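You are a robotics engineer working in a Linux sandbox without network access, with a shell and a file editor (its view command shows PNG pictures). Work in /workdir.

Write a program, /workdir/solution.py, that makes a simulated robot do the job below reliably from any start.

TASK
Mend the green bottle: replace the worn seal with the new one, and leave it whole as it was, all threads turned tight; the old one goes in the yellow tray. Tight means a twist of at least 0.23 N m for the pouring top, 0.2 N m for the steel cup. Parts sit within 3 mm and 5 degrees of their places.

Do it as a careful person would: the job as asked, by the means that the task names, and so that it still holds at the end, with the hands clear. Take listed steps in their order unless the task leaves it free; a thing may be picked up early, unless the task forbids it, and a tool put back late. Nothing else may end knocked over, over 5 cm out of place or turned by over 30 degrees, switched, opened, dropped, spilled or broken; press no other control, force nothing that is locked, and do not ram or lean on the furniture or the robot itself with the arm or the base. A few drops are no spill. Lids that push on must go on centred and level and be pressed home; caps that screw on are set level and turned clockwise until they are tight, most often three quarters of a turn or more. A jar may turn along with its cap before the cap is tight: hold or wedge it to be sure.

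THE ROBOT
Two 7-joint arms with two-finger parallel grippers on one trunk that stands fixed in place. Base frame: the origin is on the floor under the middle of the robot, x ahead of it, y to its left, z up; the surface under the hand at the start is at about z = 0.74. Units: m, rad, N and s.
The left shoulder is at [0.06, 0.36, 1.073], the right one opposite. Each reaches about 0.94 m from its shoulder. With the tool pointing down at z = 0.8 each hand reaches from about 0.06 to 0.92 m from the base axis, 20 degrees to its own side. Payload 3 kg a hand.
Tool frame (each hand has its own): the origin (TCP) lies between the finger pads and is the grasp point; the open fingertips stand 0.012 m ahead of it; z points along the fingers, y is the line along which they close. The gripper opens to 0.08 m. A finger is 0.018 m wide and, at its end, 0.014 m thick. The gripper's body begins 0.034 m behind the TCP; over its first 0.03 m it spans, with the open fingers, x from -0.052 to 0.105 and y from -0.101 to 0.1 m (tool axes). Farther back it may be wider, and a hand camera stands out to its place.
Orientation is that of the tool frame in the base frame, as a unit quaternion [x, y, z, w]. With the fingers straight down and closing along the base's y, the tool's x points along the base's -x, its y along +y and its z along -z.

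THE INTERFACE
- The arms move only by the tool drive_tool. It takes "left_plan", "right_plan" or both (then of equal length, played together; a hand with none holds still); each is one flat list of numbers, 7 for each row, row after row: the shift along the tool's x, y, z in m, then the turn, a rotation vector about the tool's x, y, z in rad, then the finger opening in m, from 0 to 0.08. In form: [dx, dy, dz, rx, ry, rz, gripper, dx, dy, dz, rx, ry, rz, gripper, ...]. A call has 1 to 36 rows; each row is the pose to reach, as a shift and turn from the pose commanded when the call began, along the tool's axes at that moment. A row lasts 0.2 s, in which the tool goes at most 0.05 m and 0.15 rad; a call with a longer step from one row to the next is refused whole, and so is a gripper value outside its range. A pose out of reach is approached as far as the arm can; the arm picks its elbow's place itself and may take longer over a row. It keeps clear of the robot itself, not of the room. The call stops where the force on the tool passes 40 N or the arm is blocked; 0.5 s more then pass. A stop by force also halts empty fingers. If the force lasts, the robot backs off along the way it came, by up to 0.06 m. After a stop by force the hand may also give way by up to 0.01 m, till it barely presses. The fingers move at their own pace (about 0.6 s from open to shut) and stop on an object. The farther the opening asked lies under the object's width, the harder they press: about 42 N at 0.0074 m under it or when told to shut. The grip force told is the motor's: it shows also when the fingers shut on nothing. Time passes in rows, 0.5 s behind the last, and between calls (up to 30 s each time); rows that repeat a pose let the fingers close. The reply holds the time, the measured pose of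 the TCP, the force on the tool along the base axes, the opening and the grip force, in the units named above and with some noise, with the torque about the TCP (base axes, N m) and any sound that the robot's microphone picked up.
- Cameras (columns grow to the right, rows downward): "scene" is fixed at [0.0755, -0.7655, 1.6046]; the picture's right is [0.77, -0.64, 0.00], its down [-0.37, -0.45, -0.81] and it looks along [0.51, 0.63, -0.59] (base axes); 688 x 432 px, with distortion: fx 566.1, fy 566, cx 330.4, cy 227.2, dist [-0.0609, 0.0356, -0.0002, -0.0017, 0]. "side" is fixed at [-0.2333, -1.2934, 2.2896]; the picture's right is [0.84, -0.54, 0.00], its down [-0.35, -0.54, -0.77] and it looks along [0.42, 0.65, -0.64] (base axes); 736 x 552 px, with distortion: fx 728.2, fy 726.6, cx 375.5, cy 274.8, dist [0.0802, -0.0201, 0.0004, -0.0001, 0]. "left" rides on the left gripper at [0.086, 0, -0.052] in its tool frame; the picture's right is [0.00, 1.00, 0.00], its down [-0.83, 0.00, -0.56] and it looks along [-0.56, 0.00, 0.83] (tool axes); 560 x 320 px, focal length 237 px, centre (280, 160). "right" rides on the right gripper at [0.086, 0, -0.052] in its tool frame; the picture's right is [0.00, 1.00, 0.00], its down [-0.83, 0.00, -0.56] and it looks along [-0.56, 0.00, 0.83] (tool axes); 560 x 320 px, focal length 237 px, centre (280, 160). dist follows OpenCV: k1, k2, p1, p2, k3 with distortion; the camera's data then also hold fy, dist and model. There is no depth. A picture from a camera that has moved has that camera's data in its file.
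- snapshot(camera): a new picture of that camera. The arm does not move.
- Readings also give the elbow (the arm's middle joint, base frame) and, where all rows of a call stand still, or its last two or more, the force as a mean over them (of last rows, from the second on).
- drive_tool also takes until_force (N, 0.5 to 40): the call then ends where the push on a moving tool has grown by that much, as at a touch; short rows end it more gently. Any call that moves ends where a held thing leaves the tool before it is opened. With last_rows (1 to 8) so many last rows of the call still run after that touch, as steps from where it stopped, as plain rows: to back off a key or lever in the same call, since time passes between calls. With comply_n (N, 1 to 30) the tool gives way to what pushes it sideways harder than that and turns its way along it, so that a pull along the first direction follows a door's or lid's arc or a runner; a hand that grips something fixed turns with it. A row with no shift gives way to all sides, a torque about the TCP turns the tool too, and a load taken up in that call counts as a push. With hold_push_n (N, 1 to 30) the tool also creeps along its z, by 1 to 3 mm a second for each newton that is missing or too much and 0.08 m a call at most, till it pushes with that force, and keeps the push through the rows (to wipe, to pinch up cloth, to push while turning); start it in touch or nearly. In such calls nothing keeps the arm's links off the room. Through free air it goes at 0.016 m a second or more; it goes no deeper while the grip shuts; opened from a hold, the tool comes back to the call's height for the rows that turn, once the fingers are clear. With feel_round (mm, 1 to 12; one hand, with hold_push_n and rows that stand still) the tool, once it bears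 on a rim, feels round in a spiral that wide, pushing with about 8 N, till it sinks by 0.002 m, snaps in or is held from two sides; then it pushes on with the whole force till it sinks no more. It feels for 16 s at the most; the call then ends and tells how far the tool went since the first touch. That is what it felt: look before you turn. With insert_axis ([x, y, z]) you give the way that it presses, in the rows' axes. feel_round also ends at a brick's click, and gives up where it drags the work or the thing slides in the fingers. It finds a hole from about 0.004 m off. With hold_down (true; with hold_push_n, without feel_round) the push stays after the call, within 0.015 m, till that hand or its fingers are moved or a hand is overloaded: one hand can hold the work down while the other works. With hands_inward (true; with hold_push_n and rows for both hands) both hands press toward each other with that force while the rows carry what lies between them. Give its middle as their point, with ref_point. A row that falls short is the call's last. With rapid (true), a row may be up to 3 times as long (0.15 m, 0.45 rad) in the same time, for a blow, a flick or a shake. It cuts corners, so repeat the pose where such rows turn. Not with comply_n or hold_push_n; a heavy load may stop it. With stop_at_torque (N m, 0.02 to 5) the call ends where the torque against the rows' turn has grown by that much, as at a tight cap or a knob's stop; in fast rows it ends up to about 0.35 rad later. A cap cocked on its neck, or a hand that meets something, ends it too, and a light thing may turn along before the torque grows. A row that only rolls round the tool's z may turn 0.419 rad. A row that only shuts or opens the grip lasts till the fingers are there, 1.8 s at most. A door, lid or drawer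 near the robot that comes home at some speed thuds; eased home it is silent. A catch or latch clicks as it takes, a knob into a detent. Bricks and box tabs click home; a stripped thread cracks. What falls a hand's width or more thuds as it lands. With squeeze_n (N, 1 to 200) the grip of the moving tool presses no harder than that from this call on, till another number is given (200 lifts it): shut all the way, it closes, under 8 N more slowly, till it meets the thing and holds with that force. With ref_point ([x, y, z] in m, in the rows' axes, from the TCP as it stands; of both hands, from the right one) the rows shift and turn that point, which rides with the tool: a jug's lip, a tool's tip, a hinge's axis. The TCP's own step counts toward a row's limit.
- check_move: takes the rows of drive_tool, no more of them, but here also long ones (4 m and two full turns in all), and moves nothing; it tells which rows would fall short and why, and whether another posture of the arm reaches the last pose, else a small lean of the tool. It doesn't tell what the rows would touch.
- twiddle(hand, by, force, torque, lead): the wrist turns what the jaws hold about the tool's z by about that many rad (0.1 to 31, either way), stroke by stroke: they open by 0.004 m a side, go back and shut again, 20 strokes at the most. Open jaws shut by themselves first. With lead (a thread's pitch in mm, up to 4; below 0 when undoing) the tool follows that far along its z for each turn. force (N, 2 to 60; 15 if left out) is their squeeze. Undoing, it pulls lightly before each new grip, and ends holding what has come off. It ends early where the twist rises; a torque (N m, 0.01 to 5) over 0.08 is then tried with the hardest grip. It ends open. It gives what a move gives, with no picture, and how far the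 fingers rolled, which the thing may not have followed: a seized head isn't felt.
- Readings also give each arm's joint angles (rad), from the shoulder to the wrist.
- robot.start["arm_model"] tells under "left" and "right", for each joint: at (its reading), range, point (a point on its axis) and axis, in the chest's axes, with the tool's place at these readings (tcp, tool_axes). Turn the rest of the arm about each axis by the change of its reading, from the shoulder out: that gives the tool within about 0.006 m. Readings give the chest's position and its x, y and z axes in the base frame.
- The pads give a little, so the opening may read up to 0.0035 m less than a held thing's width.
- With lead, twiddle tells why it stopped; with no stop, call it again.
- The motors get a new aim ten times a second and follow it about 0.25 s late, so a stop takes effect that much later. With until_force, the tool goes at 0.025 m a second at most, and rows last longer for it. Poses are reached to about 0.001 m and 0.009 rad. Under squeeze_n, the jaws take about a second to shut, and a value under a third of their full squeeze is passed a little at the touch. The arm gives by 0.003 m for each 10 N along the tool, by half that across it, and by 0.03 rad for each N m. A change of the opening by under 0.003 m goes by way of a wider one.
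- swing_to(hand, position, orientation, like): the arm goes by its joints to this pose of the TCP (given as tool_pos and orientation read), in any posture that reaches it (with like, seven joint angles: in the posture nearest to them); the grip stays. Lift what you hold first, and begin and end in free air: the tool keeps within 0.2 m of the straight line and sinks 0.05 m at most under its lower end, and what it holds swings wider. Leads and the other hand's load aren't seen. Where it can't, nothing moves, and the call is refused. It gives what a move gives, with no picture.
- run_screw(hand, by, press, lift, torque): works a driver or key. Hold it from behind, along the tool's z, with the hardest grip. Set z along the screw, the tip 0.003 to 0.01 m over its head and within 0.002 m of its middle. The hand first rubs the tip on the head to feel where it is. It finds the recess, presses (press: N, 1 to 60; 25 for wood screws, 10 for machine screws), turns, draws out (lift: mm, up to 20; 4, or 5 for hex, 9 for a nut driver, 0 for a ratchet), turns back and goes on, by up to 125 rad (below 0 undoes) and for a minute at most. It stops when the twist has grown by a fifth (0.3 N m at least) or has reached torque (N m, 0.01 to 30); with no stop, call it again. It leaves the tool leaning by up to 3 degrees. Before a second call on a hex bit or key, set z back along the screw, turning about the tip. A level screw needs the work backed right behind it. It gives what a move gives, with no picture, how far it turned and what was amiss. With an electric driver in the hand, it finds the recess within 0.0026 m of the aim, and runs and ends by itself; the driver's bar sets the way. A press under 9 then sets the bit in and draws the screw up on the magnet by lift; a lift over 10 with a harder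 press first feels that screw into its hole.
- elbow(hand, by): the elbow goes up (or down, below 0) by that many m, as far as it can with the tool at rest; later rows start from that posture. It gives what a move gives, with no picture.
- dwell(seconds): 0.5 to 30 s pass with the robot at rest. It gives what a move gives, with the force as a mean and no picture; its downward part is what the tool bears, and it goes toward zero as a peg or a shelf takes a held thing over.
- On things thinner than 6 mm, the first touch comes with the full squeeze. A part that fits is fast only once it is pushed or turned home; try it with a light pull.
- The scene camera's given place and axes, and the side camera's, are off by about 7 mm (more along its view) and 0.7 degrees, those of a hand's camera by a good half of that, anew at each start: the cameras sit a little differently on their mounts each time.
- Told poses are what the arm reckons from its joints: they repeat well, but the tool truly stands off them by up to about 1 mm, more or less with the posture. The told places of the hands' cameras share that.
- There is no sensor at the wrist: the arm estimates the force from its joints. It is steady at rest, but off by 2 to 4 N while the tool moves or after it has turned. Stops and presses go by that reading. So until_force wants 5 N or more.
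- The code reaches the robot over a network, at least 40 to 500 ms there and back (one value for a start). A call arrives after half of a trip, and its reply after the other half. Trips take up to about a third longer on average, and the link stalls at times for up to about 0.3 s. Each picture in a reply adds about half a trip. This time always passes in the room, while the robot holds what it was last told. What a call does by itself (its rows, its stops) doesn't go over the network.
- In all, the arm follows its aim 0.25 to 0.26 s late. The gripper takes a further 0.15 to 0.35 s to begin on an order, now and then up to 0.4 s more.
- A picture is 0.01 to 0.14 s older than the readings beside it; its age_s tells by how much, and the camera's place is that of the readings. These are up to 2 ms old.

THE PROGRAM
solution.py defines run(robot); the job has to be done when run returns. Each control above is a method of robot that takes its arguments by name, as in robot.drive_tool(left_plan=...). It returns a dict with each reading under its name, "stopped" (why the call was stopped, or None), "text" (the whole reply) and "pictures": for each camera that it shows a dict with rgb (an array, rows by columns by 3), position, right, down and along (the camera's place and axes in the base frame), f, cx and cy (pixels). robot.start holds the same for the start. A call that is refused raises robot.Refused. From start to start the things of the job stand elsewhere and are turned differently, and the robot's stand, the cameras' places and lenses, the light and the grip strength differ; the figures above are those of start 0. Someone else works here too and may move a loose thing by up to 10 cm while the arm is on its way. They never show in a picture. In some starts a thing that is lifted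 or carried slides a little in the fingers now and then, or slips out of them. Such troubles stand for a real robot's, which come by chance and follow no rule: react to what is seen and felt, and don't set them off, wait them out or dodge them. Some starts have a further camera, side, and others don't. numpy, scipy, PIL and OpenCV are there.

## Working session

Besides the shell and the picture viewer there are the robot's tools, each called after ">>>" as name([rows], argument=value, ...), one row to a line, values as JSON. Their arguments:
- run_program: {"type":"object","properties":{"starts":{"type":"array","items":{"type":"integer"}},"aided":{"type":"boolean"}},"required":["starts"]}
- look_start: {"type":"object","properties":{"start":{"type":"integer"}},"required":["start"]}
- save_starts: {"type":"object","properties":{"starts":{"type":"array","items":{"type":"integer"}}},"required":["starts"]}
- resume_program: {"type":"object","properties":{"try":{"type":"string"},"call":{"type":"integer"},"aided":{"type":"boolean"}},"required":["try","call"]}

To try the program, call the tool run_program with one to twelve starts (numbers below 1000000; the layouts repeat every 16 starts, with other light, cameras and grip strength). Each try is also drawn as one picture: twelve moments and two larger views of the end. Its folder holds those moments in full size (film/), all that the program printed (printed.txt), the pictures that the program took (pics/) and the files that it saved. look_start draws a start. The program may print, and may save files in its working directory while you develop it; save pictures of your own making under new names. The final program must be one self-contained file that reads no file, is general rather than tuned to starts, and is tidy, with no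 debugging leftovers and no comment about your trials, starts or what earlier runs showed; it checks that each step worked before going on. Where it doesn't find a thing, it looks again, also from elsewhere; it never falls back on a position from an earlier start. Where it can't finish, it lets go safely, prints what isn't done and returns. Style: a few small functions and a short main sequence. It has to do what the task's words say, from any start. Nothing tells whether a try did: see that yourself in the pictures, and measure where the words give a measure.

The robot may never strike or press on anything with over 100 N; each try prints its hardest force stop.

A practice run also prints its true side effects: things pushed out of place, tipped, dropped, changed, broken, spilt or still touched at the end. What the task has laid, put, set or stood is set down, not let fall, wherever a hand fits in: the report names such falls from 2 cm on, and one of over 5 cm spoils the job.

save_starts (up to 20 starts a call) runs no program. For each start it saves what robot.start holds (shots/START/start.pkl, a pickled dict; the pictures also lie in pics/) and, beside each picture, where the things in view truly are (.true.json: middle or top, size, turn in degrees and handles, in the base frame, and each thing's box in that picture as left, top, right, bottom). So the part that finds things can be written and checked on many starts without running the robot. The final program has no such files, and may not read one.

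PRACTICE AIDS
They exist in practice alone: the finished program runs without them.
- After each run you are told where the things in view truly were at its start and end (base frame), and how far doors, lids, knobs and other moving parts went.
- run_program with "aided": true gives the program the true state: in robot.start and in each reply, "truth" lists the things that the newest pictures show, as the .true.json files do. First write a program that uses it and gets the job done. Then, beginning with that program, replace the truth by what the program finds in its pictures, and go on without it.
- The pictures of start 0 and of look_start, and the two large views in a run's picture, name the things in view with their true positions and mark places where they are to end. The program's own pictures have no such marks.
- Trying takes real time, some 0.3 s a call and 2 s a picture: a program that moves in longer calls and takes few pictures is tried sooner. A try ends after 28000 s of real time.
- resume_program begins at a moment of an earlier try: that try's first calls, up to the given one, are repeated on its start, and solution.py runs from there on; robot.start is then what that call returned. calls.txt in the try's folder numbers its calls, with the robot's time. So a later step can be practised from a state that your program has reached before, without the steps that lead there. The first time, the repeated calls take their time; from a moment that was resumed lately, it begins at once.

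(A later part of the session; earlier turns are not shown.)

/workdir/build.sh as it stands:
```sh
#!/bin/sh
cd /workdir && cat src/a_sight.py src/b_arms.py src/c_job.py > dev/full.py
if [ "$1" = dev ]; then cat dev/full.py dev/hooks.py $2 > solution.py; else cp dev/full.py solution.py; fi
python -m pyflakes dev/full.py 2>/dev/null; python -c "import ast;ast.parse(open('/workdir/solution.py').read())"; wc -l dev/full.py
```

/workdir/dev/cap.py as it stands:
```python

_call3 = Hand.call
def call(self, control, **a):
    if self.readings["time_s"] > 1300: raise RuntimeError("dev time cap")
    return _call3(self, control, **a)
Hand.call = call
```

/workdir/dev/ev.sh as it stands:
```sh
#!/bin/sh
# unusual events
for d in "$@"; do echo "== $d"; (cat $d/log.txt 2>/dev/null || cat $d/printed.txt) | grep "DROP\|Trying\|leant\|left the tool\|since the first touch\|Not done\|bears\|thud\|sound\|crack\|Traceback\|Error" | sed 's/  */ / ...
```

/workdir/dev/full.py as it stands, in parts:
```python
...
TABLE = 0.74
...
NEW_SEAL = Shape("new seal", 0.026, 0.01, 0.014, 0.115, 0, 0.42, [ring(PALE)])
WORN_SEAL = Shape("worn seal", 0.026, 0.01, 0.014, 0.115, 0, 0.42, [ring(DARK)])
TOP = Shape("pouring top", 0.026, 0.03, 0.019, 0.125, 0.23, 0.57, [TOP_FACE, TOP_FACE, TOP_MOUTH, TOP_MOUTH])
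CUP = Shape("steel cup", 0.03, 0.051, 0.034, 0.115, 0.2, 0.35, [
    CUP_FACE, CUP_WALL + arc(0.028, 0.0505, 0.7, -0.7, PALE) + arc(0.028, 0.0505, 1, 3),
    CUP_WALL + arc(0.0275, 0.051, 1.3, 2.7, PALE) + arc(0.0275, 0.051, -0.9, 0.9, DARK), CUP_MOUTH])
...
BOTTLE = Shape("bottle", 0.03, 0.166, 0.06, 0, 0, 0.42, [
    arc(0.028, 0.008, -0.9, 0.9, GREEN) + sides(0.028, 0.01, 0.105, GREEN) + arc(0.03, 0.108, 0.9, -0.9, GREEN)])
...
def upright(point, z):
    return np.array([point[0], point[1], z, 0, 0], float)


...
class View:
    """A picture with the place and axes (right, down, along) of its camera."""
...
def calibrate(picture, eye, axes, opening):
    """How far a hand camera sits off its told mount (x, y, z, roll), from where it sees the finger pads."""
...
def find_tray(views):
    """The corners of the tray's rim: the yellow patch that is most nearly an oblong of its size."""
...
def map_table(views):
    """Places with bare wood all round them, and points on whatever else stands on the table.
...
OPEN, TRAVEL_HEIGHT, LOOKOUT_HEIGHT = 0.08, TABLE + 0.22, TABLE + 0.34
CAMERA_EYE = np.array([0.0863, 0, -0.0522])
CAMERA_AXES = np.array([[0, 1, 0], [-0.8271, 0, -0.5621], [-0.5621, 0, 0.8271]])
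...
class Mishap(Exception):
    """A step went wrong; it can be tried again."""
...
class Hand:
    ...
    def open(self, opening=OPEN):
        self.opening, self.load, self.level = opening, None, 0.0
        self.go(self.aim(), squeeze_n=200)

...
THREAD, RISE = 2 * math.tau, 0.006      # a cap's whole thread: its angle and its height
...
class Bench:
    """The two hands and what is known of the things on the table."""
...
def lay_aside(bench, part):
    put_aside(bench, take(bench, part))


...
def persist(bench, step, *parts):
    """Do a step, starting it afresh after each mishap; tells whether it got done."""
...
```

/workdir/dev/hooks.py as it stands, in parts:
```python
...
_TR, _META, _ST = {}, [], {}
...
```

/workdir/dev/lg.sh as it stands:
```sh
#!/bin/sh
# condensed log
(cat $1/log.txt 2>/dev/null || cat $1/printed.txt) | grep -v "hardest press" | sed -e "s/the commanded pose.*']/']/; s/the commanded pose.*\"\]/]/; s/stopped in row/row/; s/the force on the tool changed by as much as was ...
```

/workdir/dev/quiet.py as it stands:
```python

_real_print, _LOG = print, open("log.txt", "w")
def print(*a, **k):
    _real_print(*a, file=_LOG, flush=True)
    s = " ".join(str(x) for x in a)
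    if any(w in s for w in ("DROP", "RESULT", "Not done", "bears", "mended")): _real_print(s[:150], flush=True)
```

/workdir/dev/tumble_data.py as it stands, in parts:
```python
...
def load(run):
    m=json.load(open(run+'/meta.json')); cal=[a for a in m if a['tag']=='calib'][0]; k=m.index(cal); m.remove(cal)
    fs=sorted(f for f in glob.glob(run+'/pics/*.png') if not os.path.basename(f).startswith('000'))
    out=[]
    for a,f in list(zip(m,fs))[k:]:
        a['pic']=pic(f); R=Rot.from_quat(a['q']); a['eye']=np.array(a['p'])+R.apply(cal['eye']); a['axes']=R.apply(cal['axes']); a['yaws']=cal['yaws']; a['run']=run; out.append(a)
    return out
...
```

```bash
cd /workdir; dev/ev.sh runs/032_*; dev/lg.sh runs/032_start129 | awk '$1>225 && $1<400' | cut -c1-170
```

```text
== runs/032_start127
The pouring top bears a twist of 0.52 N m.
The steel cup bears a twist of 0.58 N m.
== runs/032_start129
Trying again: the new seal lies 0.064 m from where it was.
 346.8 >> left ['the left tool went since the first touch: [-0.0009, 0.0008, -0.0197]', 'stopped in row 2 (left hand): it sank and bears again, or is held from two sides'
The pouring top bears a twist of 0.35 N m.
The steel cup bears a twist of 0.51 N m.
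== runs/032_start131
 61.2 >> right ['heard: thud', 'stopped in row 18 (right hand): the held thing left the tool'] F [-0.7 2.6 0.6] p [0.4527 0.0947 0.9613]
Trying again: the right hand was stopped: stopped in row 18 (right hand): the held thing left the tool; the commanded pose is now the measured one.
The pouring top bears a twist of 0.56 N m.
Trying again: the bottle has shifted in the hand.
The pouring top bears a twist of 0.65 N m.
The steel cup bears a twist of 0.66 N m.
 226.6 screw False wound 59 Tz -0.01 -0.83 F [ 7. -0.1 1.5] true z 0.8710 yaw -104.0 tilt 0 bottle z 0.7405 yaw -43.0
 233.5 screw False wound -51 Tz -0.05 -0.87 F [4.3 2.8 1.6] true z 0.8710 yaw 6.0 tilt 0 bottle z 0.7405 yaw -43.0
 237.1 ** moved pouring top [0.562, -0.156, 0.886] -> [0.561, -0.155, 0.927] tilt 0
 237.1 best_grip left pouring top [0.55 0.12] cost 0.26 lean,yaw [0.0, -76.0]
 240.3 ++ in hand pouring top [ 1.4 0.2 19. ] tilt 0 at [0.5502 0.1206 0.79 ]
 241.6 see_load pouring top hang 18.8 tilt 0.4 err [ 1. -0.4 -0.1] tilt 0.4/0
 246.9 >> left ['row 8 (left hand): FORCE'] F [ 1. -2.3 1.5] p [0.5506 0.12 0.7592]
 246.9 lower pouring top off [0.6 0.4 0.4] F [ 1. -2.3 1.5] true [0.55 0.121 0.74 ] tilt 0 to bottle [-12. 276.]
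 251.4 measure pouring top [0.5503 0.1201 0.74 ] like 0.88 err [ 1.3 -0.9 0. ] tilt 1.2/0
 251.4 STEP discard ['worn seal'] cpu 14
 258.4 measure neck [ 0.562 -0.1569 0.855 ] like 0.99 err [-0. -0.9 -0.5] tilt 0.0/0
 269.9 ** moved worn seal [0.562, -0.156, 0.861] -> [0.563, -0.156, 0.901] tilt 1
 269.9 best_grip left worn seal [ 0.6432 -0.0078] cost 0.81 lean,yaw [0.0, -22.0]
 274.6 ++ in hand worn seal [ 0.9 0.1 13.1] tilt 0 at [ 0.6428 -0.0085 0.9601]
 275.9 find_tray [ 0.6434 -0.0071] true [0.644, -0.007, 0.744]
 275.9 best_grip left worn seal [ 0.6434 -0.0071] cost 0.84 lean,yaw [0.0, -22.0]
 280.1 see_load worn seal hang 12.9 tilt 0.9 err [ 0.9 -0.7 0.2] tilt 0.9/0
 285.2 >> left ['row 8 (left hand): FORCE'] F [0. 1.6 0.9] p [ 0.6442 -0.0079 0.7572]
 285.2 lower worn seal off [ 0. -0.7 0.3] F [0. 1.6 0.9] true [ 0.643 -0.007 0.744] tilt 0 to bottle [ 81. 149.]
 289.5 measure worn seal [ 0.6433 -0.0074 0.7446] like 0.86 err [ 0.3 -0.4 0.6] tilt 0.6/0
 289.5 STEP put_on ['new seal'] cpu 16
 297.4 measure neck [ 0.562 -0.1575 0.855 ] like 0.93 err [ 0. -1.5 -0.5] tilt 0.0/0
 297.4 best_grip left new seal [0.4395 0.1212] cost 0.36 lean,yaw [0.0, -52.0]
 304.8 ** moved new seal [0.44, 0.121, 0.745] -> [0.465, 0.18, 0.745] tilt 0
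 304.8 measure new seal [0.4663 0.1794 0.7398] like 0.73 err [ 1.3 -0.6 -0.2] tilt 1.9/0
 315.0 measure neck [ 0.5621 -0.1572 0.855 ] like 0.93 err [ 0.1 -1.2 -0.5] tilt 0.0/0
 315.0 best_grip left new seal [0.4663 0.1794] cost 0.30 lean,yaw [0.0, -44.0]
 322.3 measure new seal [0.4665 0.179 0.7399] like 0.78 err [ 1.5 -1. -0.1] tilt 2.0/0
 325.6 measure new seal [0.466 0.1795 0.7403] like 0.82 err [ 1. -0.5 0.3] tilt 1.1/0
 331.3 grip left 0.052 True w 0.0513 f 22.6
 332.7 ++ in hand new seal [ 1.7 0.1 13.9] tilt 0 at [0.4661 0.1787 0.7939]
 338.2 see_load new seal hang 13.8 tilt 0.7 err [0.5 0.1 1. ] tilt 0.7/1
 342.6 >> left ['row 8 (left hand): FORCE'] F [2.4 0.9 1.8] p [ 0.5621 -0.1583 0.8895]
 342.6 lower new seal off [ 0.5 -0.1 20.7] F [2.4 0.9 1.8] true [ 0.562 -0.157 0.875] tilt 1 to bottle [ 0. -1.]
 346.8 >> left ['the left tool went since the first touch: [-0.0009, 0.0008, -0.0197]', 'row 2 (left hand): it sank and bears again, or is held from two sides'] F [0.7 1.
 351.4 measure neck [ 0.562 -0.1576 0.855 ] like 0.92 err [ 1. -1.6 -0.5] tilt 0.0/0
 351.4 STEP put_on ['pouring top'] cpu 19
 355.7 measure neck [ 0.5619 -0.1578 0.855 ] like 0.92 err [ 0.9 -1.8 -0.5] tilt 0.0/0
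 355.7 best_grip left pouring top [0.5503 0.1201] cost 0.21 lean,yaw [0.0, -76.0]
 362.7 measure pouring top [0.5504 0.1198 0.7398] like 0.88 err [ 1.4 -1.2 -0.2] tilt 1.4/0
 362.7 measure pouring top [0.5267 0.1357 0.766 ] like 0.37 err [-22.3 14.7 26. ] tilt 90.0/0
 362.7 measure pouring top [0.5395 0.1283 0.766 ] like 0.34 err [-9.5 7.3 26. ] tilt 90.0/0
 362.7 measure pouring top [0.5391 0.1286 0.766 ] like 0.33 err [-9.9 7.6 26. ] tilt 90.0/0
 362.7 measure pouring top [0.5497 0.1197 0.766 ] like 0.38 err [ 0.7 -1.3 26. ] tilt 90.0/0
 362.7 measure pouring top [0.5509 0.1197 0.766 ] like 0.38 err [ 1.9 -1.3 26. ] tilt 90.0/0
 362.7 measure pouring top [0.5546 0.1244 0.766 ] like 0.37 err [ 5.6 3.4 26. ] tilt 90.0/0
 362.7 measure pouring top [0.5548 0.131 0.766 ] like 0.37 err [ 5.8 10. 26. ] tilt 90.0/0
 362.7 measure pouring top [0.564 0.1448 0.766 ] like 0.34 err [15. 23.8 26. ] tilt 90.0/0
 362.7 measure pouring top [0.5501 0.1422 0.766 ] like 0.38 err [ 1.1 21.2 26. ] tilt 90.0/0
 362.7 measure pouring top [0.5433 0.1456 0.766 ] like 0.42 err [-5.7 24.6 26. ] tilt 90.0/0
 362.7 measure pouring top [0.5421 0.1456 0.766 ] like 0.42 err [-6.9 24.6 26. ] tilt 90.0/0
 362.7 measure pouring top [0.5372 0.1379 0.766 ] like 0.40 err [-11.8 16.9 26. ] tilt 90.0/0
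 362.7 measure pouring top [0.5496 0.1216 0.77 ] like 0.51 err [ 0.6 0.6 30. ] tilt 180.0/0
 373.2 measure pouring top [0.5498 0.1201 0.74 ] like 0.88 err [ 0.8 -0.9 -0. ] tilt 0.5/0
 379.2 grip left 0.052 True w 0.0512 f 22.4
 380.6 ++ in hand pouring top [ 0.6 -0.5 18.8] tilt 0 at [0.5496 0.1206 0.7988]
 385.3 see_load pouring top hang 18.5 tilt 0.5 err [0.7 0.1 0.2] tilt 0.5/0
 390.3 lower pouring top off [0.1 0.1 0.6] F [-0.1 2.4 5.5] true [ 0.562 -0.157 0.871] tilt 1 to bottle [ 1. -1.]
 394.2 screw False wound 110 Tz -0.30 -0.81 F [-8. 2.8 5. ] true z 0.8700 yaw -104.0 tilt 1 bottle z 0.7405 yaw -43.0
```

```bash
cd /workdir && dev/lg.sh runs/032_start131 | grep -v " screw \| spot " | cut -c1-165 | tail -150
```

```text
 143.1 measure new seal [0.5125 0.1 0.7406] like 0.82 err [0.5 0. 0.6] tilt 0.8/180
 148.5 grip left 0.052 True w 0.0513 f 23.2
 149.8 ++ in hand new seal [ 0.4 -0.3 13.7] tilt 180 at [0.5125 0.0998 0.7937]
 149.8 best_grip left new seal [0.43 0.12] cost 0.17 lean,yaw [0.0, -68.0]
 154.2 see_load new seal hang 12.9 tilt 0.7 err [-0.1 0.5 1.1] tilt 0.7/180
 158.9 >> left ['row 8 (left hand): FORCE'] F [-0.4 0.6 0.5] p [0.43 0.1195 0.7538]
 158.9 lower new seal off [-0.2 -0.2 0.9] F [-0.4 0.6 0.5] true [0.43 0.12 0.74] tilt 180 to bottle [-247. 246.]
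 163.2 measure new seal [0.4302 0.119 0.7399] like 0.77 err [ 0.2 -1. -0.1] tilt 1.6/180
 163.2 STEP lay_aside ['steel cup'] cpu 46
 167.8 choose_azimuth 58 (bearing 20)
 177.9 measure bottle [ 0.6768 -0.1237 0.74 ] like 0.68 err [-0.2 2.3 0.5] tilt 0.0/0
 181.5 measure bottle [ 0.6785 -0.1259 0.74 ] like 0.59 err [1.5 0.1 0.5] tilt 0.0/0
 185.8 grip right 0.06 True w 0.0593 f 33.6
 187.6 ** moved steel cup [0.678, -0.127, 0.881] -> [0.658, -0.117, 0.881] tilt 0
 187.6 ++ in hand bottle [-59.3 0.2 6.5] tilt 0 at [ 0.6573 -0.1177 0.8001]
 187.6 slide_bottle [ 0.6585 -0.1159]
 194.5 measure steel cup [ 0.6584 -0.1165 0.8559] like 0.47 err [0.4 0.5 0.4] tilt 0.0/0
 250.7 ** moved steel cup [0.658, -0.118, 0.887] -> [0.658, -0.117, 0.927] tilt 1
 250.7 best_grip left steel cup [0.52 0.19] cost 0.23 lean,yaw [0.0, -70.0]
 254.1 ++ in hand steel cup [ 0. -0.2 34.6] tilt 0 at [0.5192 0.1901 0.8041]
 255.3 see_load steel cup hang 33.7 tilt 0.5 err [-0.1 0.6 0.6] tilt 0.5/0
 260.2 >> left ['row 8 (left hand): FORCE'] F [-1.6 0.4 1.1] p [0.5198 0.1899 0.7747]
 260.2 lower steel cup off [-0.4 -0.4 1. ] F [-1.6 0.4 1.1] true [0.52 0.189 0.7405] tilt 0 to bottle [-137. 306.]
 264.4 measure steel cup [0.5198 0.19 0.7404] like 0.74 err [0.8 1. 0.9] tilt 0.0/0
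 264.4 STEP lay_aside ['pouring top'] cpu 49
 270.8 measure pouring top [ 0.6575 -0.1174 0.8652] like 0.79 err [0.5 0.6 0.2] tilt 0.0/0
 325.8 ** moved pouring top [0.657, -0.117, 0.886] -> [0.656, -0.117, 0.926] tilt 0
 325.8 best_grip left pouring top [0.48 0.02] cost 0.23 lean,yaw [0.0, -89.0]
 328.7 ++ in hand pouring top [ 0.8 0.2 19.6] tilt 0 at [0.4799 0.0213 0.7896]
 329.9 see_load pouring top hang 19.5 tilt 0.5 err [ 0.3 -0.4 -0.2] tilt 0.5/0
 335.0 >> left ['row 8 (left hand): FORCE'] F [-1.3 1.8 -0.5] p [0.4806 0.0197 0.7599]
 335.0 lower pouring top off [0.5 0.1 0.4] F [-1.3 1.8 -0.5] true [0.48 0.021 0.74 ] tilt 0 to bottle [-177. 138.]
 339.0 measure pouring top [0.4822 0.0201 0.7402] like 0.83 err [ 0.2 -0.9 0.2] tilt 0.6/0
 339.0 STEP discard ['worn seal'] cpu 51
 345.3 measure neck [ 0.6578 -0.1175 0.855 ] like 1.00 err [ 0.8 -0.5 -0.5] tilt 0.0/0
 356.4 ** moved worn seal [0.657, -0.117, 0.86] -> [0.657, -0.118, 0.9] tilt 0
 356.4 best_grip left worn seal [0.685 0.0908] cost 0.88 lean,yaw [0.0, -28.0]
 360.7 ++ in hand worn seal [-0.3 -0.7 13.2] tilt 0 at [0.6861 0.0908 0.9602]
 361.9 find_tray [0.6848 0.0907] true [0.685, 0.09, 0.744]
 361.9 best_grip left worn seal [0.6848 0.0907] cost 0.87 lean,yaw [0.0, -28.0]
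 366.0 see_load worn seal hang 12.7 tilt 0.7 err [-0.1 0.4 -0. ] tilt 0.7/0
 371.1 >> left ['row 8 (left hand): FORCE'] F [-0.5 -0.1 0.2] p [0.685 0.0907 0.7572]
 371.1 lower worn seal off [0.5 0. 0.5] F [-0.5 -0.1 0.2] true [0.685 0.091 0.744] tilt 0 to bottle [ 28. 208.]
 375.5 measure worn seal [0.6857 0.0906 0.7437] like 0.85 err [ 0.7 -0.4 -0.3] tilt 1.6/0
 375.5 STEP put_on ['new seal'] cpu 53
 383.2 measure neck [ 0.6577 -0.1184 0.855 ] like 0.94 err [ 0.7 -1.4 -0.5] tilt 0.0/0
 383.2 best_grip left new seal [0.4302 0.119 ] cost 0.39 lean,yaw [0.0, -98.0]
 389.7 measure new seal [0.4303 0.119 0.7396] like 0.79 err [ 0.3 -1. -0.4] tilt 1.8/180
 392.6 measure new seal [0.4304 0.1195 0.7405] like 0.82 err [ 0.4 -0.5 0.5] tilt 1.0/180
 397.9 grip left 0.052 True w 0.0511 f 22.9
 399.2 ++ in hand new seal [-0. -0.3 12.9] tilt 180 at [0.4303 0.12 0.7939]
 404.0 see_load new seal hang 12.5 tilt 0.4 err [0.4 0.5 1. ] tilt 0.4/180
 410.4 >> left ['row 17 (left hand): FORCE'] F [-0.4 1.3 0.7] p [ 0.6575 -0.1182 0.8685]
 410.4 lower new seal off [0.1 0.5 1. ] F [-0.4 1.3 0.7] true [ 0.657 -0.118 0.855] tilt 180 to bottle [0. 0.]
 414.9 measure neck [ 0.6563 -0.1186 0.855 ] like 0.94 err [-0.7 -0.6 -0.5] tilt 0.0/0
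 414.9 STEP put_on ['pouring top'] cpu 55
 419.1 measure neck [ 0.6573 -0.1186 0.855 ] like 0.92 err [ 0.3 -0.6 -0.5] tilt 0.0/0
 419.1 best_grip left pouring top [0.4822 0.0201] cost 0.20 lean,yaw [0.0, -59.0]
 425.6 measure pouring top [0.4819 0.0201 0.7401] like 0.80 err [-0.1 -0.9 0.1] tilt 1.2/0
 425.6 measure pouring top [0.4578 0.0303 0.766 ] like 0.33 err [-24.2 9.3 26. ] tilt 90.0/0
 425.6 measure pouring top [0.4692 0.028 0.766 ] like 0.29 err [-12.8 7. 26. ] tilt 90.0/0
 425.6 measure pouring top [0.4713 0.0245 0.766 ] like 0.32 err [-10.7 3.5 26. ] tilt 90.0/0
 425.6 measure pouring top [0.4791 0.0195 0.766 ] like 0.35 err [-2.9 -1.5 26. ] tilt 90.0/0
 425.6 measure pouring top [0.4842 0.0218 0.766 ] like 0.36 err [ 2.2 0.8 26. ] tilt 90.0/0
 425.6 measure pouring top [0.4847 0.0228 0.766 ] like 0.35 err [ 2.7 1.8 26. ] tilt 90.0/0
 425.6 measure pouring top [0.4853 0.0312 0.766 ] like 0.31 err [ 3.3 10.2 26. ] tilt 90.0/0
 425.6 measure pouring top [0.4811 0.0342 0.766 ] like 0.31 err [-0.9 13.2 26. ] tilt 90.0/0
 425.6 measure pouring top [0.4877 0.0468 0.766 ] like 0.34 err [ 5.7 25.8 26. ] tilt 90.0/0
 425.6 measure pouring top [0.4733 0.0431 0.766 ] like 0.40 err [-8.7 22.1 26. ] tilt 90.0/0
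 425.6 measure pouring top [0.4718 0.0431 0.766 ] like 0.42 err [-10.2 22.1 26. ] tilt 90.0/0
 425.6 measure pouring top [0.467 0.0341 0.766 ] like 0.34 err [-15. 13.1 26. ] tilt 90.0/0
 425.6 measure pouring top [0.4792 0.0225 0.77 ] like 0.49 err [-2.8 1.5 30. ] tilt 180.0/0
 435.6 measure pouring top [0.4819 0.0199 0.74 ] like 0.82 err [-0.1 -1.1 0. ] tilt 0.6/0
 441.0 grip left 0.052 True w 0.0511 f 23.0
 442.3 ++ in hand pouring top [ 1. -0.8 18.6] tilt 0 at [0.4821 0.0205 0.7986]
 446.5 see_load pouring top hang 18.8 tilt 0.4 err [-0.1 -0.1 0.3] tilt 0.4/0
 451.2 lower pouring top off [0.7 0.3 0.6] F [-2.7 2.4 4.6] true [ 0.658 -0.118 0.871] tilt 0 to bottle [1. 0.]
 520.4 nip 0.56 [-3, -2, -2, 0, 0, -2, -2, -1, -2, -2, -1, -2, 0, -1, 2, 7, 9, 6, 17] wound 735 Tz 0.16 0.30 F [-0.1 -0.1 -1.4] true z 0.8660 yaw -80.0 tilt 1 bottle
The pouring top bears a twist of 0.56 N m.
 524.9 measure pouring top [ 0.66 -0.1142 0.866 ] like 0.85 err [-0. 0.8 -0. ] tilt 0.0/1
Trying again: the bottle has shifted in the hand.
 541.4 choose_azimuth 60 (bearing 22)
 545.6 measure bottle [ 0.6575 -0.1151 0.74 ] like 0.69 err [-0.5 1.9 0.5] tilt 0.0/0
 549.3 measure bottle [ 0.6599 -0.1169 0.74 ] like 0.57 err [1.9 0.1 0.5] tilt 0.0/0
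 553.6 grip right 0.06 True w 0.0587 f 32.9
 555.2 ** moved new seal [0.66, -0.117, 0.86] -> [0.65, -0.117, 0.86] tilt 179
 555.2 ** moved pouring top [0.66, -0.116, 0.88] -> [0.65, -0.117, 0.88] tilt 1
 555.2 slide_bottle [ 0.6499 -0.1169]
 562.6 measure pouring top [ 0.6505 -0.1163 0.8658] like 0.88 err [0.5 0.7 0.8] tilt 0.0/1
 619.1 ** moved pouring top [0.65, -0.116, 0.886] -> [0.65, -0.116, 0.927] tilt 0
 619.1 best_grip left pouring top [0.43 0.12] cost 0.51 lean,yaw [0.0, -98.0]
 623.8 see_load pouring top hang 19.0 tilt 0.9 err [ 1.1 -0.2 -0.3] tilt 0.9/1
 628.4 >> left ['row 8 (left hand): FORCE'] F [ 1.6 -0.9 -0.2] p [0.4299 0.121 0.7595]
 628.4 lower pouring top off [-0. 0.6 0.5] F [ 1.6 -0.9 -0.2] true [0.429 0.121 0.74 ] tilt 1 to bottle [-220. 238.]
 632.4 measure pouring top [0.4278 0.1206 0.7401] like 0.82 err [ 0.8 -0.4 0.1] tilt 1.1/0
 639.2 measure neck [ 0.6487 -0.1178 0.855 ] like 0.96 err [-0.3 -0.8 -0.5] tilt 0.0/0
 639.2 best_grip left pouring top [0.4278 0.1206] cost 0.45 lean,yaw [0.0, 7.0]
 647.4 measure pouring top [0.4282 0.1212 0.7394] like 0.73 err [ 1.2 0.2 -0.6] tilt 1.0/0
 647.4 measure pouring top [0.4023 0.1194 0.766 ] like 0.36 err [-24.7 -1.6 26. ] tilt 90.0/0
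 647.4 measure pouring top [0.4023 0.1183 0.766 ] like 0.35 err [-24.7 -2.7 26. ] tilt 90.0/0
 647.4 measure pouring top [0.4137 0.0997 0.766 ] like 0.33 err [-13.3 -21.3 26. ] tilt 90.0/0
 647.4 measure pouring top [0.4198 0.1131 0.766 ] like 0.28 err [-7.2 -7.9 26. ] tilt 90.0/0
 647.4 measure pouring top [0.4229 0.1147 0.766 ] like 0.30 err [-4.1 -6.3 26. ] tilt 90.0/0
 647.4 measure pouring top [0.4283 0.1216 0.766 ] like 0.34 err [ 1.3 0.6 26. ] tilt 90.0/0
 647.4 measure pouring top [0.4283 0.1216 0.766 ] like 0.34 err [ 1.3 0.6 26. ] tilt 90.0/0
 647.4 measure pouring top [0.4283 0.1209 0.766 ] like 0.30 err [ 1.3 -0.1 26. ] tilt 90.0/0
 647.4 measure pouring top [0.4215 0.1267 0.766 ] like 0.32 err [-5.5 5.7 26. ] tilt 90.0/0
 647.4 measure pouring top [0.4208 0.1275 0.766 ] like 0.33 err [-6.2 6.5 26. ] tilt 90.0/0
 647.4 measure pouring top [0.4089 0.1387 0.766 ] like 0.30 err [-18.1 17.7 26. ] tilt 90.0/0
 647.4 measure pouring top [0.4071 0.127 0.766 ] like 0.33 err [-19.9 6. 26. ] tilt 90.0/0
 647.4 measure pouring top [0.4239 0.1225 0.77 ] like 0.46 err [-3.1 1.5 30. ] tilt 180.0/0
 655.0 measure pouring top [0.4276 0.1212 0.7401] like 0.77 err [0.6 0.2 0.1] tilt 0.5/0
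 660.3 grip left 0.052 True w 0.0511 f 22.5
 666.8 see_load pouring top hang 18.7 tilt 0.9 err [-0.1 -0.3 0.9] tilt 0.9/0
 671.4 lower pouring top off [0.3 0.1 0.5] F [0.6 1.7 5.2] true [ 0.649 -0.118 0.871] tilt 0 to bottle [0. 0.]
 731.8 nip 0.65 [2, 2, 2, 2, 2, 2, 2, 1, 3, 3, 3, 3, 3, 0, 0, 6, 13, 20] wound 732 Tz 0.09 0.32 F [ 0.9 -0.7 -1.9] true z 0.8650 yaw -141.0 tilt 0 bottle z 0.7405 ya
The pouring top bears a twist of 0.65 N m.
 736.0 measure pouring top [ 0.6496 -0.1175 0.8655] like 0.88 err [0.6 0.5 0.5] tilt 0.0/0
 736.0 STEP put_on ['steel cup'] cpu 76
 740.5 measure pouring top [ 0.6497 -0.1177 0.8653] like 0.88 err [0.7 0.3 0.3] tilt 0.0/0
 740.5 best_grip left steel cup [0.5198 0.19 ] cost 0.14 lean,yaw [0.0, -70.0]
 747.1 measure steel cup [0.5195 0.1883 0.74 ] like 0.73 err [ 0.5 -0.7 0.5] tilt 1.6/0
 747.1 measure steel cup [0.4933 0.1814 0.77 ] like 0.41 err [-25.7 -7.6 30.5] tilt 90.0/0
 747.1 measure steel cup [0.5059 0.1673 0.77 ] like 0.44 err [-13.1 -21.7 30.5] tilt 90.0/0
 747.1 measure steel cup [0.5065 0.167 0.77 ] like 0.43 err [-12.5 -22. 30.5] tilt 90.0/0
 747.1 measure steel cup [0.5219 0.1712 0.77 ] like 0.34 err [ 2.9 -17.8 30.5] tilt 90.0/0
 747.1 measure steel cup [0.5256 0.172 0.77 ] like 0.36 err [ 6.6 -17. 30.5] tilt 90.0/0
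 747.1 measure steel cup [0.5435 0.1805 0.77 ] like 0.41 err [24.5 -8.5 30.5] tilt 90.0/0
 747.1 measure steel cup [0.5435 0.1805 0.77 ] like 0.41 err [24.5 -8.5 30.5] tilt 90.0/0
 747.1 measure steel cup [0.5458 0.1991 0.77 ] like 0.44 err [26.8 10.1 30.5] tilt 90.0/0
 747.1 measure steel cup [0.5458 0.1991 0.77 ] like 0.44 err [26.8 10.1 30.5] tilt 90.0/0
 747.1 measure steel cup [0.5119 0.2211 0.77 ] like 0.32 err [-7.1 32.1 30.5] tilt 90.0/0
 747.1 measure steel cup [0.5119 0.2211 0.77 ] like 0.32 err [-7.1 32.1 30.5] tilt 90.0/0
 747.1 measure steel cup [0.4933 0.2003 0.77 ] like 0.28 err [-25.7 11.3 30.5] tilt 90.0/0
 747.1 measure steel cup [0.5198 0.1906 0.791 ] like 0.61 err [ 0.8 1.6 51.5] tilt 180.0/0
 754.0 measure steel cup [0.52 0.1895 0.7401] like 0.77 err [1. 0.5 0.6] tilt 0.2/0
 759.1 grip left 0.06 True w 0.0591 f 22.4
 760.4 ++ in hand steel cup [ 0.9 -0.3 34.8] tilt 0 at [0.5196 0.1892 0.8143]
 765.1 see_load steel cup hang 33.8 tilt 0.3 err [0.7 1. 0.4] tilt 0.3/0
 772.7 >> left ['row 23 (left hand): FORCE'] F [-1.3 -0.1 0.2] p [ 0.6501 -0.1186 0.8958]
 772.7 lower steel cup off [0.2 0.1 1. ] F [-1.3 -0.1 0.2] true [ 0.649 -0.118 0.8615] tilt 0 to bottle [0. 0.]
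 832.2 nip 0.66 [2, 2, 3, 3, 3, 2, 1, 3, 3, 4, 6, 8, 8, 11, 11, 8, 20] wound 727 Tz -0.01 0.44 F [ 3.9 -1.5 -0.3] true z 0.8555 yaw -30.0 tilt 0 bottle z 0.7405 yaw 
The steel cup bears a twist of 0.66 N m.
 836.5 measure steel cup [ 0.65 -0.1166 0.8568] like 0.47 err [1. 1.4 1.3] tilt 0.0/0
The bottle is mended.
 836.5 STEP stand_clear [] cpu 82
 843.8 ** moved new seal [0.649, -0.119, 0.86] -> [0.678, -0.128, 0.86] tilt 180
 843.8 ** moved pouring top [0.649, -0.118, 0.88] -> [0.678, -0.127, 0.88] tilt 0
 843.8 ** moved steel cup [0.649, -0.118, 0.881] -> [0.678, -0.127, 0.881] tilt 0
 843.8 slide_bottle [ 0.6785 -0.1259]
```

```bash
cd /workdir && cat > dev/e_resume.py <<'E'

# ---- resume a failed try with the bench's state rebuilt
import glob, os
from PIL import Image
def _first(run):
    fs = sorted((f for f in glob.glob(run + "/pics/*.json") if not os.path.basename(f).startswith("000") and ".true" not in f), key=lambda f: int(os.path.basename(f).split("_")[0]))[:6]
    out = []
    for f in fs:
        j = json.load(open(f)); pic = dict(j, rgb=np.array(Image.open(f[:-5] + ".png").convert("RGB")))
        R = Rotation.align_vectors([j["right"], j["down"], j["along"]], CAMERA_AXES)[0]; tcp = np.array(j["position"]) - R.apply(CAMERA_EYE)
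        e = calibrate(pic, CAMERA_EYE, CAMERA_AXES, OPEN)
        out.append(View(pic, tcp + R.apply(CAMERA_EYE + e[:3]), R.apply(Rotation.from_rotvec(e[3] * CAMERA_AXES[2]).apply(CAMERA_AXES))))
    return out
def run(robot):
    b = Bench(robot); _ST["bench"] = b
    b.first_views = _first(RUN); b.tray = find_tray(b.first_views); b.room, cl = map_table(b.first_views)
    for p, r in [(p, 0.045) for p in FIRST] + [(b.tray.mean(axis=0), 0.09)]: cl = cl[np.linalg.norm(cl[:, :2] - p[:2], axis=1) > r]
    b.clutter = cl; b.loose = LOOSE; b.fitted = FITTED; b.searches = 1; b.home = upright(FIRST[0], TABLE)
    def step(bench):
        if not bench.mishaps: raise Mishap("resumed")
        lay_aside(bench, PART)
    print("RESULT", persist(b, step), b.loose[PART], _TR.get(PART.name))
    persist(b, stand_clear)
E
cat > dev/e_r131.py <<'E'
RUN, PART = "/workdir/runs/030_start131", CUP
FIRST = [np.array([0.677, -0.126]), np.array([0.695, -0.391])]
LOOSE = {BOTTLE: upright((0.65, -0.112), TABLE), NEW_SEAL: upright((0.44, 0.119), TABLE), CUP: None}
FITTED = {WORN_SEAL: 0, TOP: THREAD}
E
./build.sh dev "dev/quiet.py dev/cap.py dev/e_resume.py dev/e_r131.py"; sed -n 200,210p runs/030_start131/calls.txt
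```

```text
1128 dev/full.py
200 378.4 s snapshot
201 380.6 s drive_tool
202 381.8 s dwell
203 382.0 s snapshot
204 384.6 s drive_tool
205 416.0 s drive_tool
206 418.1 s drive_tool
207 419.6 s drive_tool
208 424.3 s drive_tool
209 425.6 s dwell
210 425.8 s snapshot
```

>>> resume_program(try="030_start131", call=204, aided=true)

```text
start 131: the program ran to its end; ended at 990 s after 303 calls; force stops 0; side effects: none; picture: runs/033_start131/film.png
truly, at the start (base frame, m): vacuum bottle middle [0.677, -0.126, 0.808], turned -80.0 degrees; new seal middle [0.695, -0.391, 0.745], turned -71.0 degrees; steel cup middle [0.677, -0.126, 0.881], turned -80.0 degrees; scrap tray top [0.685, 0.09, 0.744], turned -87.0 degrees; seal card middle [0.716, -0.275, 0.743], turned -74.0 degrees; yellow tray middle [0.685, 0.09, 0.751], turned -87.0 degrees; leaflet middle [0.913, -0.017, 0.873], turned -95.0 degrees
truly, at the end (base frame, m): vacuum bottle middle [0.373, -0.257, 0.808], turned -81.0 degrees; new seal middle [0.44, 0.119, 0.745], turned -44.0 degrees; pouring top middle [0.373, -0.257, 0.88], turned -81.0 degrees; steel cup middle [0.787, -0.082, 0.77], turned -5.0 degrees; worn seal middle [0.373, -0.257, 0.86], turned -81.0 degrees; scrap tray top [0.687, 0.094, 0.744], turned -88.0 degrees
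RESULT False [ 0.355  -0.295   0.77    0.7854  1.3603] {'name': 'steel cup', 'centre': [0.787, -0.082, 0.77], 'size': [0.06, 0.06, 0.051], 'yaw': -5.0
```

```bash
cd /workdir; dev/lg.sh runs/033_start131 | grep -v " screw " | cut -c1-165 | head -120
```

```text
 384.6 find_tray [0.684 0.0911] true None
 384.6 STEP step [] cpu 5
Trying again: resumed.
 425.2 spot steel cup [0.43 0.08] score 0.30 err [-357. 162. -4.5] tilt 0.0/90
 425.2 spot steel cup [ 0.78 -0.11] score 0.28 err [ -7. -28. 25.5] tilt 90.0/90
 425.2 spot steel cup [ 0.665 -0.15 ] score 0.28 err [-122. -68. 25.5] tilt 90.0/90
 425.2 spot steel cup [ 0.69 -0.115] score 0.30 err [-97. -33. 25.5] tilt 90.0/90
 425.2 spot steel cup [ 0.68 -0.085] score 0.26 err [-107. -3. 25.5] tilt 90.0/90
 425.2 spot steel cup [ 0.78 -0.085] score 0.32 err [-7. -3. 46.5] tilt 180.0/90
 425.2 find_tray [0.686 0.096] true [0.687, 0.094, 0.744]
 457.9 best_grip left steel cup [ 0.78 -0.085] cost inf lean,yaw None
 457.9 best_grip right steel cup [ 0.78 -0.085] cost 2.05 lean,yaw [8.0, -34.0]
 465.3 measure steel cup [ 0.7816 -0.0853 0.7493] like 0.18 err [-5.4 -3.3 4.8] tilt 16.5/90
 465.3 measure steel cup [ 0.7771 -0.0947 0.77 ] like 0.25 err [ -9.9 -12.7 25.5] tilt 90.0/90
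 465.3 measure steel cup [ 0.7584 -0.1058 0.77 ] like 0.14 err [-28.6 -23.8 25.5] tilt 90.0/90
 465.3 measure steel cup [ 0.7811 -0.114 0.77 ] like 0.21 err [ -5.9 -32. 25.5] tilt 90.0/90
 465.3 measure steel cup [ 0.7808 -0.1065 0.77 ] like 0.31 err [ -6.2 -24.5 25.5] tilt 90.0/90
 465.3 measure steel cup [ 0.7906 -0.1085 0.77 ] like 0.21 err [ 3.6 -26.5 25.5] tilt 90.0/90
 465.3 measure steel cup [ 0.7969 -0.0999 0.77 ] like 0.21 err [ 9.9 -17.9 25.5] tilt 90.0/90
 465.3 measure steel cup [ 0.8037 -0.0943 0.77 ] like 0.23 err [ 16.7 -12.3 25.5] tilt 90.0/90
 465.3 measure steel cup [ 0.8023 -0.0847 0.77 ] like 0.18 err [15.3 -2.7 25.5] tilt 90.0/90
 465.3 measure steel cup [ 0.7883 -0.0621 0.77 ] like 0.20 err [ 1.3 19.9 25.5] tilt 90.0/90
 465.3 measure steel cup [ 0.7863 -0.0563 0.77 ] like 0.32 err [-0.7 25.7 25.5] tilt 90.0/90
 465.3 measure steel cup [ 0.7731 -0.0796 0.77 ] like 0.22 err [-13.9 2.4 25.5] tilt 90.0/90
 465.3 measure steel cup [ 0.776 -0.0902 0.77 ] like 0.23 err [-11. -8.2 25.5] tilt 90.0/90
 465.3 measure steel cup [ 0.7727 -0.0788 0.791 ] like 0.21 err [-14.3 3.2 46.5] tilt 180.0/90
Trying again: the steel cup isn't where it was.
 510.5 spot steel cup [0.43 0.08] score 0.30 err [-357. 162. -4.5] tilt 0.0/90
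 510.5 spot steel cup [ 0.665 -0.15 ] score 0.28 err [-122. -68. 25.5] tilt 90.0/90
 510.5 spot steel cup [ 0.69 -0.115] score 0.31 err [-97. -33. 25.5] tilt 90.0/90
 510.5 spot steel cup [ 0.68 -0.085] score 0.27 err [-107. -3. 25.5] tilt 90.0/90
 510.5 spot steel cup [0.43 0.08] score 0.28 err [-357. 162. 46.5] tilt 180.0/90
 510.5 find_tray [0.686 0.096] true [0.687, 0.094, 0.744]
 543.1 best_grip left steel cup [ 0.69 -0.115] cost inf lean,yaw None
 543.1 best_grip right steel cup [ 0.69 -0.115] cost inf lean,yaw None
 544.6 choose_azimuth 37 (bearing 23)
 554.1 measure bottle [ 0.6565 -0.1142 0.74 ] like 0.69 err [2.5 0.8 0.5] tilt 0.0/0
 557.7 measure bottle [ 0.6552 -0.1154 0.74 ] like 0.61 err [ 1.2 -0.4 0.5] tilt 0.0/0
 562.1 grip right 0.06 True w 0.0591 f 32.8
 562.1 slide_bottle [ 0.6552 -0.1154]
 570.9 ** moved pouring top [0.654, -0.116, 0.88] -> [0.515, -0.226, 0.883] tilt 0
 570.9 ** moved worn seal [0.654, -0.116, 0.86] -> [0.515, -0.226, 0.863] tilt 0
 570.9 ++ in hand bottle [-59.9 -0.2 6.1] tilt 0 at [ 0.5143 -0.2268 0.8027]
 571.8 slide_bottle [ 0.5152 -0.2254]
 584.6 best_grip left steel cup [ 0.69 -0.115] cost 0.75 lean,yaw [26.0, 3.0]
 584.6 best_grip right steel cup [ 0.69 -0.115] cost 1.28 lean,yaw [16.0, -4.0]
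 591.7 measure steel cup [ 0.7285 -0.1363 0.7283] like 0.30 err [-58.5 -54.3 -16.2] tilt 10.9/90
 591.7 measure steel cup [ 0.7019 -0.0858 0.77 ] like 0.25 err [-85.1 -3.8 25.5] tilt 90.0/90
 591.7 measure steel cup [ 0.699 -0.0864 0.77 ] like 0.24 err [-88. -4.4 25.5] tilt 90.0/90
 591.7 measure steel cup [ 0.6054 -0.0925 0.77 ] like 0.11 err [-181.6 -10.5 25.5] tilt 90.0/90
 591.7 measure steel cup [ 0.6045 -0.0951 0.77 ] like 0.10 err [-182.5 -13.1 25.5] tilt 90.0/90
 591.7 measure steel cup [ 0.635 -0.0782 0.77 ] like 0.08 err [-152. 3.8 25.5] tilt 90.0/90
 591.7 measure steel cup [ 0.6374 -0.0586 0.77 ] like 0.14 err [-149.6 23.4 25.5] tilt 90.0/90
 591.7 measure steel cup [ 0.653 -0.1003 0.77 ] like 0.07 err [-134. -18.3 25.5] tilt 90.0/90
 591.7 measure steel cup [ 0.6504 -0.0966 0.77 ] like 0.07 err [-136.6 -14.6 25.5] tilt 90.0/90
 591.7 measure steel cup [ 0.6984 -0.119 0.77 ] like 0.10 err [-88.6 -37. 25.5] tilt 90.0/90
 591.7 measure steel cup [ 0.6907 -0.1092 0.77 ] like 0.14 err [-96.3 -27.2 25.5] tilt 90.0/90
 591.7 measure steel cup [ 0.6812 -0.124 0.77 ] like 0.13 err [-105.8 -42. 25.5] tilt 90.0/90
 591.7 measure steel cup [ 0.6769 -0.1423 0.77 ] like 0.15 err [-110.1 -60.3 25.5] tilt 90.0/90
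 591.7 measure steel cup [ 0.7142 -0.1558 0.791 ] like 0.26 err [-72.8 -73.8 46.5] tilt 180.0/90
Trying again: the steel cup isn't where it was.
 634.7 spot steel cup [0.42 0.08] score 0.46 err [-367. 162. -4.5] tilt 0.0/90
 634.7 spot steel cup [0.65 0.085] score 0.27 err [-137. 167. 25.5] tilt 90.0/90
 634.7 spot steel cup [ 0.52 -0.28] score 0.26 err [-267. -198. 25.5] tilt 90.0/90
 634.7 spot steel cup [ 0.815 -0.225] score 0.35 err [ 28. -143. 25.5] tilt 90.0/90
 634.7 spot steel cup [0.715 0.06 ] score 0.30 err [-72. 142. 25.5] tilt 90.0/90
 634.7 spot steel cup [0.7 0.075] score 0.25 err [-87. 157. 25.5] tilt 90.0/90
 634.7 spot steel cup [0.685 0.085] score 0.35 err [-102. 167. 25.5] tilt 90.0/90
 634.7 spot steel cup [ 0.565 -0.255] score 0.28 err [-222. -173. 25.5] tilt 90.0/90
 634.7 spot steel cup [0.85 0.205] score 0.39 err [ 63. 287. 25.5] tilt 90.0/90
 634.7 spot steel cup [0.675 0.11 ] score 0.28 err [-112. 192. 25.5] tilt 90.0/90
 634.7 spot steel cup [0.42 0.075] score 0.41 err [-367. 157. 46.5] tilt 180.0/90
 634.7 find_tray [0.6846 0.0966] true [0.687, 0.094, 0.744]
 667.4 best_grip left steel cup [0.42 0.08] cost 0.43 lean,yaw [0.0, -103.0]
 667.4 best_grip right steel cup [0.42 0.08] cost 0.45 lean,yaw [0.0, 56.0]
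 674.4 measure steel cup [ 0.4795 -0.0601 0.7345] like 0.30 err [-307.5 21.9 -10. ] tilt 24.6/90
 674.4 measure steel cup [0.4225 0.0832 0.77 ] like 0.14 err [-364.5 165.2 25.5] tilt 90.0/90
 674.4 measure steel cup [0.4009 0.0776 0.77 ] like 0.13 err [-386.1 159.6 25.5] tilt 90.0/90
 674.4 measure steel cup [0.4125 0.0722 0.77 ] like 0.14 err [-374.5 154.2 25.5] tilt 90.0/90
 674.4 measure steel cup [0.429 0.068 0.77 ] like 0.13 err [-358. 150. 25.5] tilt 90.0/90
 674.4 measure steel cup [0.4587 0.0679 0.77 ] like 0.10 err [-328.3 149.9 25.5] tilt 90.0/90
 674.4 measure steel cup [0.4376 0.0692 0.77 ] like 0.14 err [-349.4 151.2 25.5] tilt 90.0/90
 674.4 measure steel cup [0.4734 0.085 0.77 ] like 0.13 err [-313.6 167. 25.5] tilt 90.0/90
 674.4 measure steel cup [0.4391 0.0544 0.77 ] like 0.06 err [-347.9 136.4 25.5] tilt 90.0/90
 674.4 measure steel cup [0.412 0.0279 0.77 ] like 0.06 err [-375. 109.9 25.5] tilt 90.0/90
 674.4 measure steel cup [0.3832 0.1374 0.77 ] like 0.07 err [-403.8 219.4 25.5] tilt 90.0/90
 674.4 measure steel cup [0.3947 0.1133 0.77 ] like 0.12 err [-392.3 195.3 25.5] tilt 90.0/90
 674.4 measure steel cup [0.4002 0.0982 0.77 ] like 0.10 err [-386.8 180.2 25.5] tilt 90.0/90
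 674.4 measure steel cup [0.3996 0.1151 0.791 ] like 0.09 err [-387.4 197.1 46.5] tilt 180.0/90
Trying again: the steel cup isn't where it was.
 718.1 spot steel cup [ 0.505 -0.185] score 0.36 err [-282. -103. -4.5] tilt 0.0/90
 718.1 spot steel cup [ 0.51 -0.27] score 0.25 err [-277. -188. 25.5] tilt 90.0/90
 718.1 spot steel cup [ 0.515 -0.27 ] score 0.27 err [-272. -188. 25.5] tilt 90.0/90
 718.1 spot steel cup [ 0.54 -0.275] score 0.25 err [-247. -193. 25.5] tilt 90.0/90
 718.1 spot steel cup [ 0.58 -0.25] score 0.26 err [-207. -168. 25.5] tilt 90.0/90
 718.1 spot steel cup [ 0.585 -0.245] score 0.25 err [-202. -163. 25.5] tilt 90.0/90
 718.1 spot steel cup [ 0.5 -0.185] score 0.35 err [-287. -103. 46.5] tilt 180.0/90
 718.1 find_tray [0.6859 0.0969] true [0.687, 0.094, 0.744]
 750.2 best_grip left steel cup [ 0.505 -0.185] cost 4.00 lean,yaw [38.0, -71.0]
 750.2 best_grip right steel cup [ 0.505 -0.185] cost 4.16 lean,yaw [38.0, -79.0]
 752.6 choose_azimuth 78 (bearing 16)
 761.7 measure bottle [ 0.5125 -0.2246 0.74 ] like 0.70 err [-1.5 1.4 0.5] tilt 0.0/0
 765.3 measure bottle [ 0.5122 -0.2249 0.74 ] like 0.57 err [-1.8 1.1 0.5] tilt 0.0/0
 769.7 grip right 0.06 True w 0.0595 f 33.6
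 769.7 slide_bottle [ 0.5122 -0.2249]
 774.4 ** moved pouring top [0.512, -0.226, 0.88] -> [0.372, -0.257, 0.88] tilt 0
 774.4 ** moved worn seal [0.512, -0.226, 0.86] -> [0.372, -0.257, 0.86] tilt 0
 774.4 slide_bottle [ 0.3722 -0.2549]
 786.9 best_grip left steel cup [ 0.505 -0.185] cost 0.42 lean,yaw [0.0, -161.0]
 786.9 best_grip right steel cup [ 0.505 -0.185] cost 0.57 lean,yaw [0.0, 56.0]
 796.6 measure steel cup [ 0.3978 -0.2563 0.7348] like 0.28 err [-389.2 -174.3 -9.7] tilt 13.6/90
 796.6 measure steel cup [ 0.5314 -0.2044 0.77 ] like 0.07 err [-255.6 -122.4 25.5] tilt 90.0/90
 796.6 measure steel cup [ 0.5131 -0.2097 0.77 ] like 0.04 err [-273.9 -127.7 25.5] tilt 90.0/90
 796.6 measure steel cup [ 0.4526 -0.1339 0.77 ] like 0.03 err [-334.4 -51.9 25.5] tilt 90.0/90
 796.6 measure steel cup [ 0.4983 -0.221 0.77 ] like 0.07 err [-288.7 -139. 25.5] tilt 90.0/90
 796.6 measure steel cup [ 0.4321 -0.1987 0.77 ] like 0.07 err [-354.9 -116.7 25.5] tilt 90.0/90
 796.6 measure steel cup [ 0.4606 -0.1538 0.77 ] like 0.09 err [-326.4 -71.8 25.5] tilt 90.0/90
 796.6 measure steel cup [ 0.5395 -0.2008 0.77 ] like 0.07 err [-247.5 -118.8 25.5] tilt 90.0/90
 796.6 measure steel cup [ 0.4731 -0.2055 0.77 ] like 0.08 err [-313.9 -123.5 25.5] tilt 90.0/90
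 796.6 measure steel cup [ 0.4914 -0.2343 0.77 ] like 0.09 err [-295.6 -152.3 25.5] tilt 90.0/90
```

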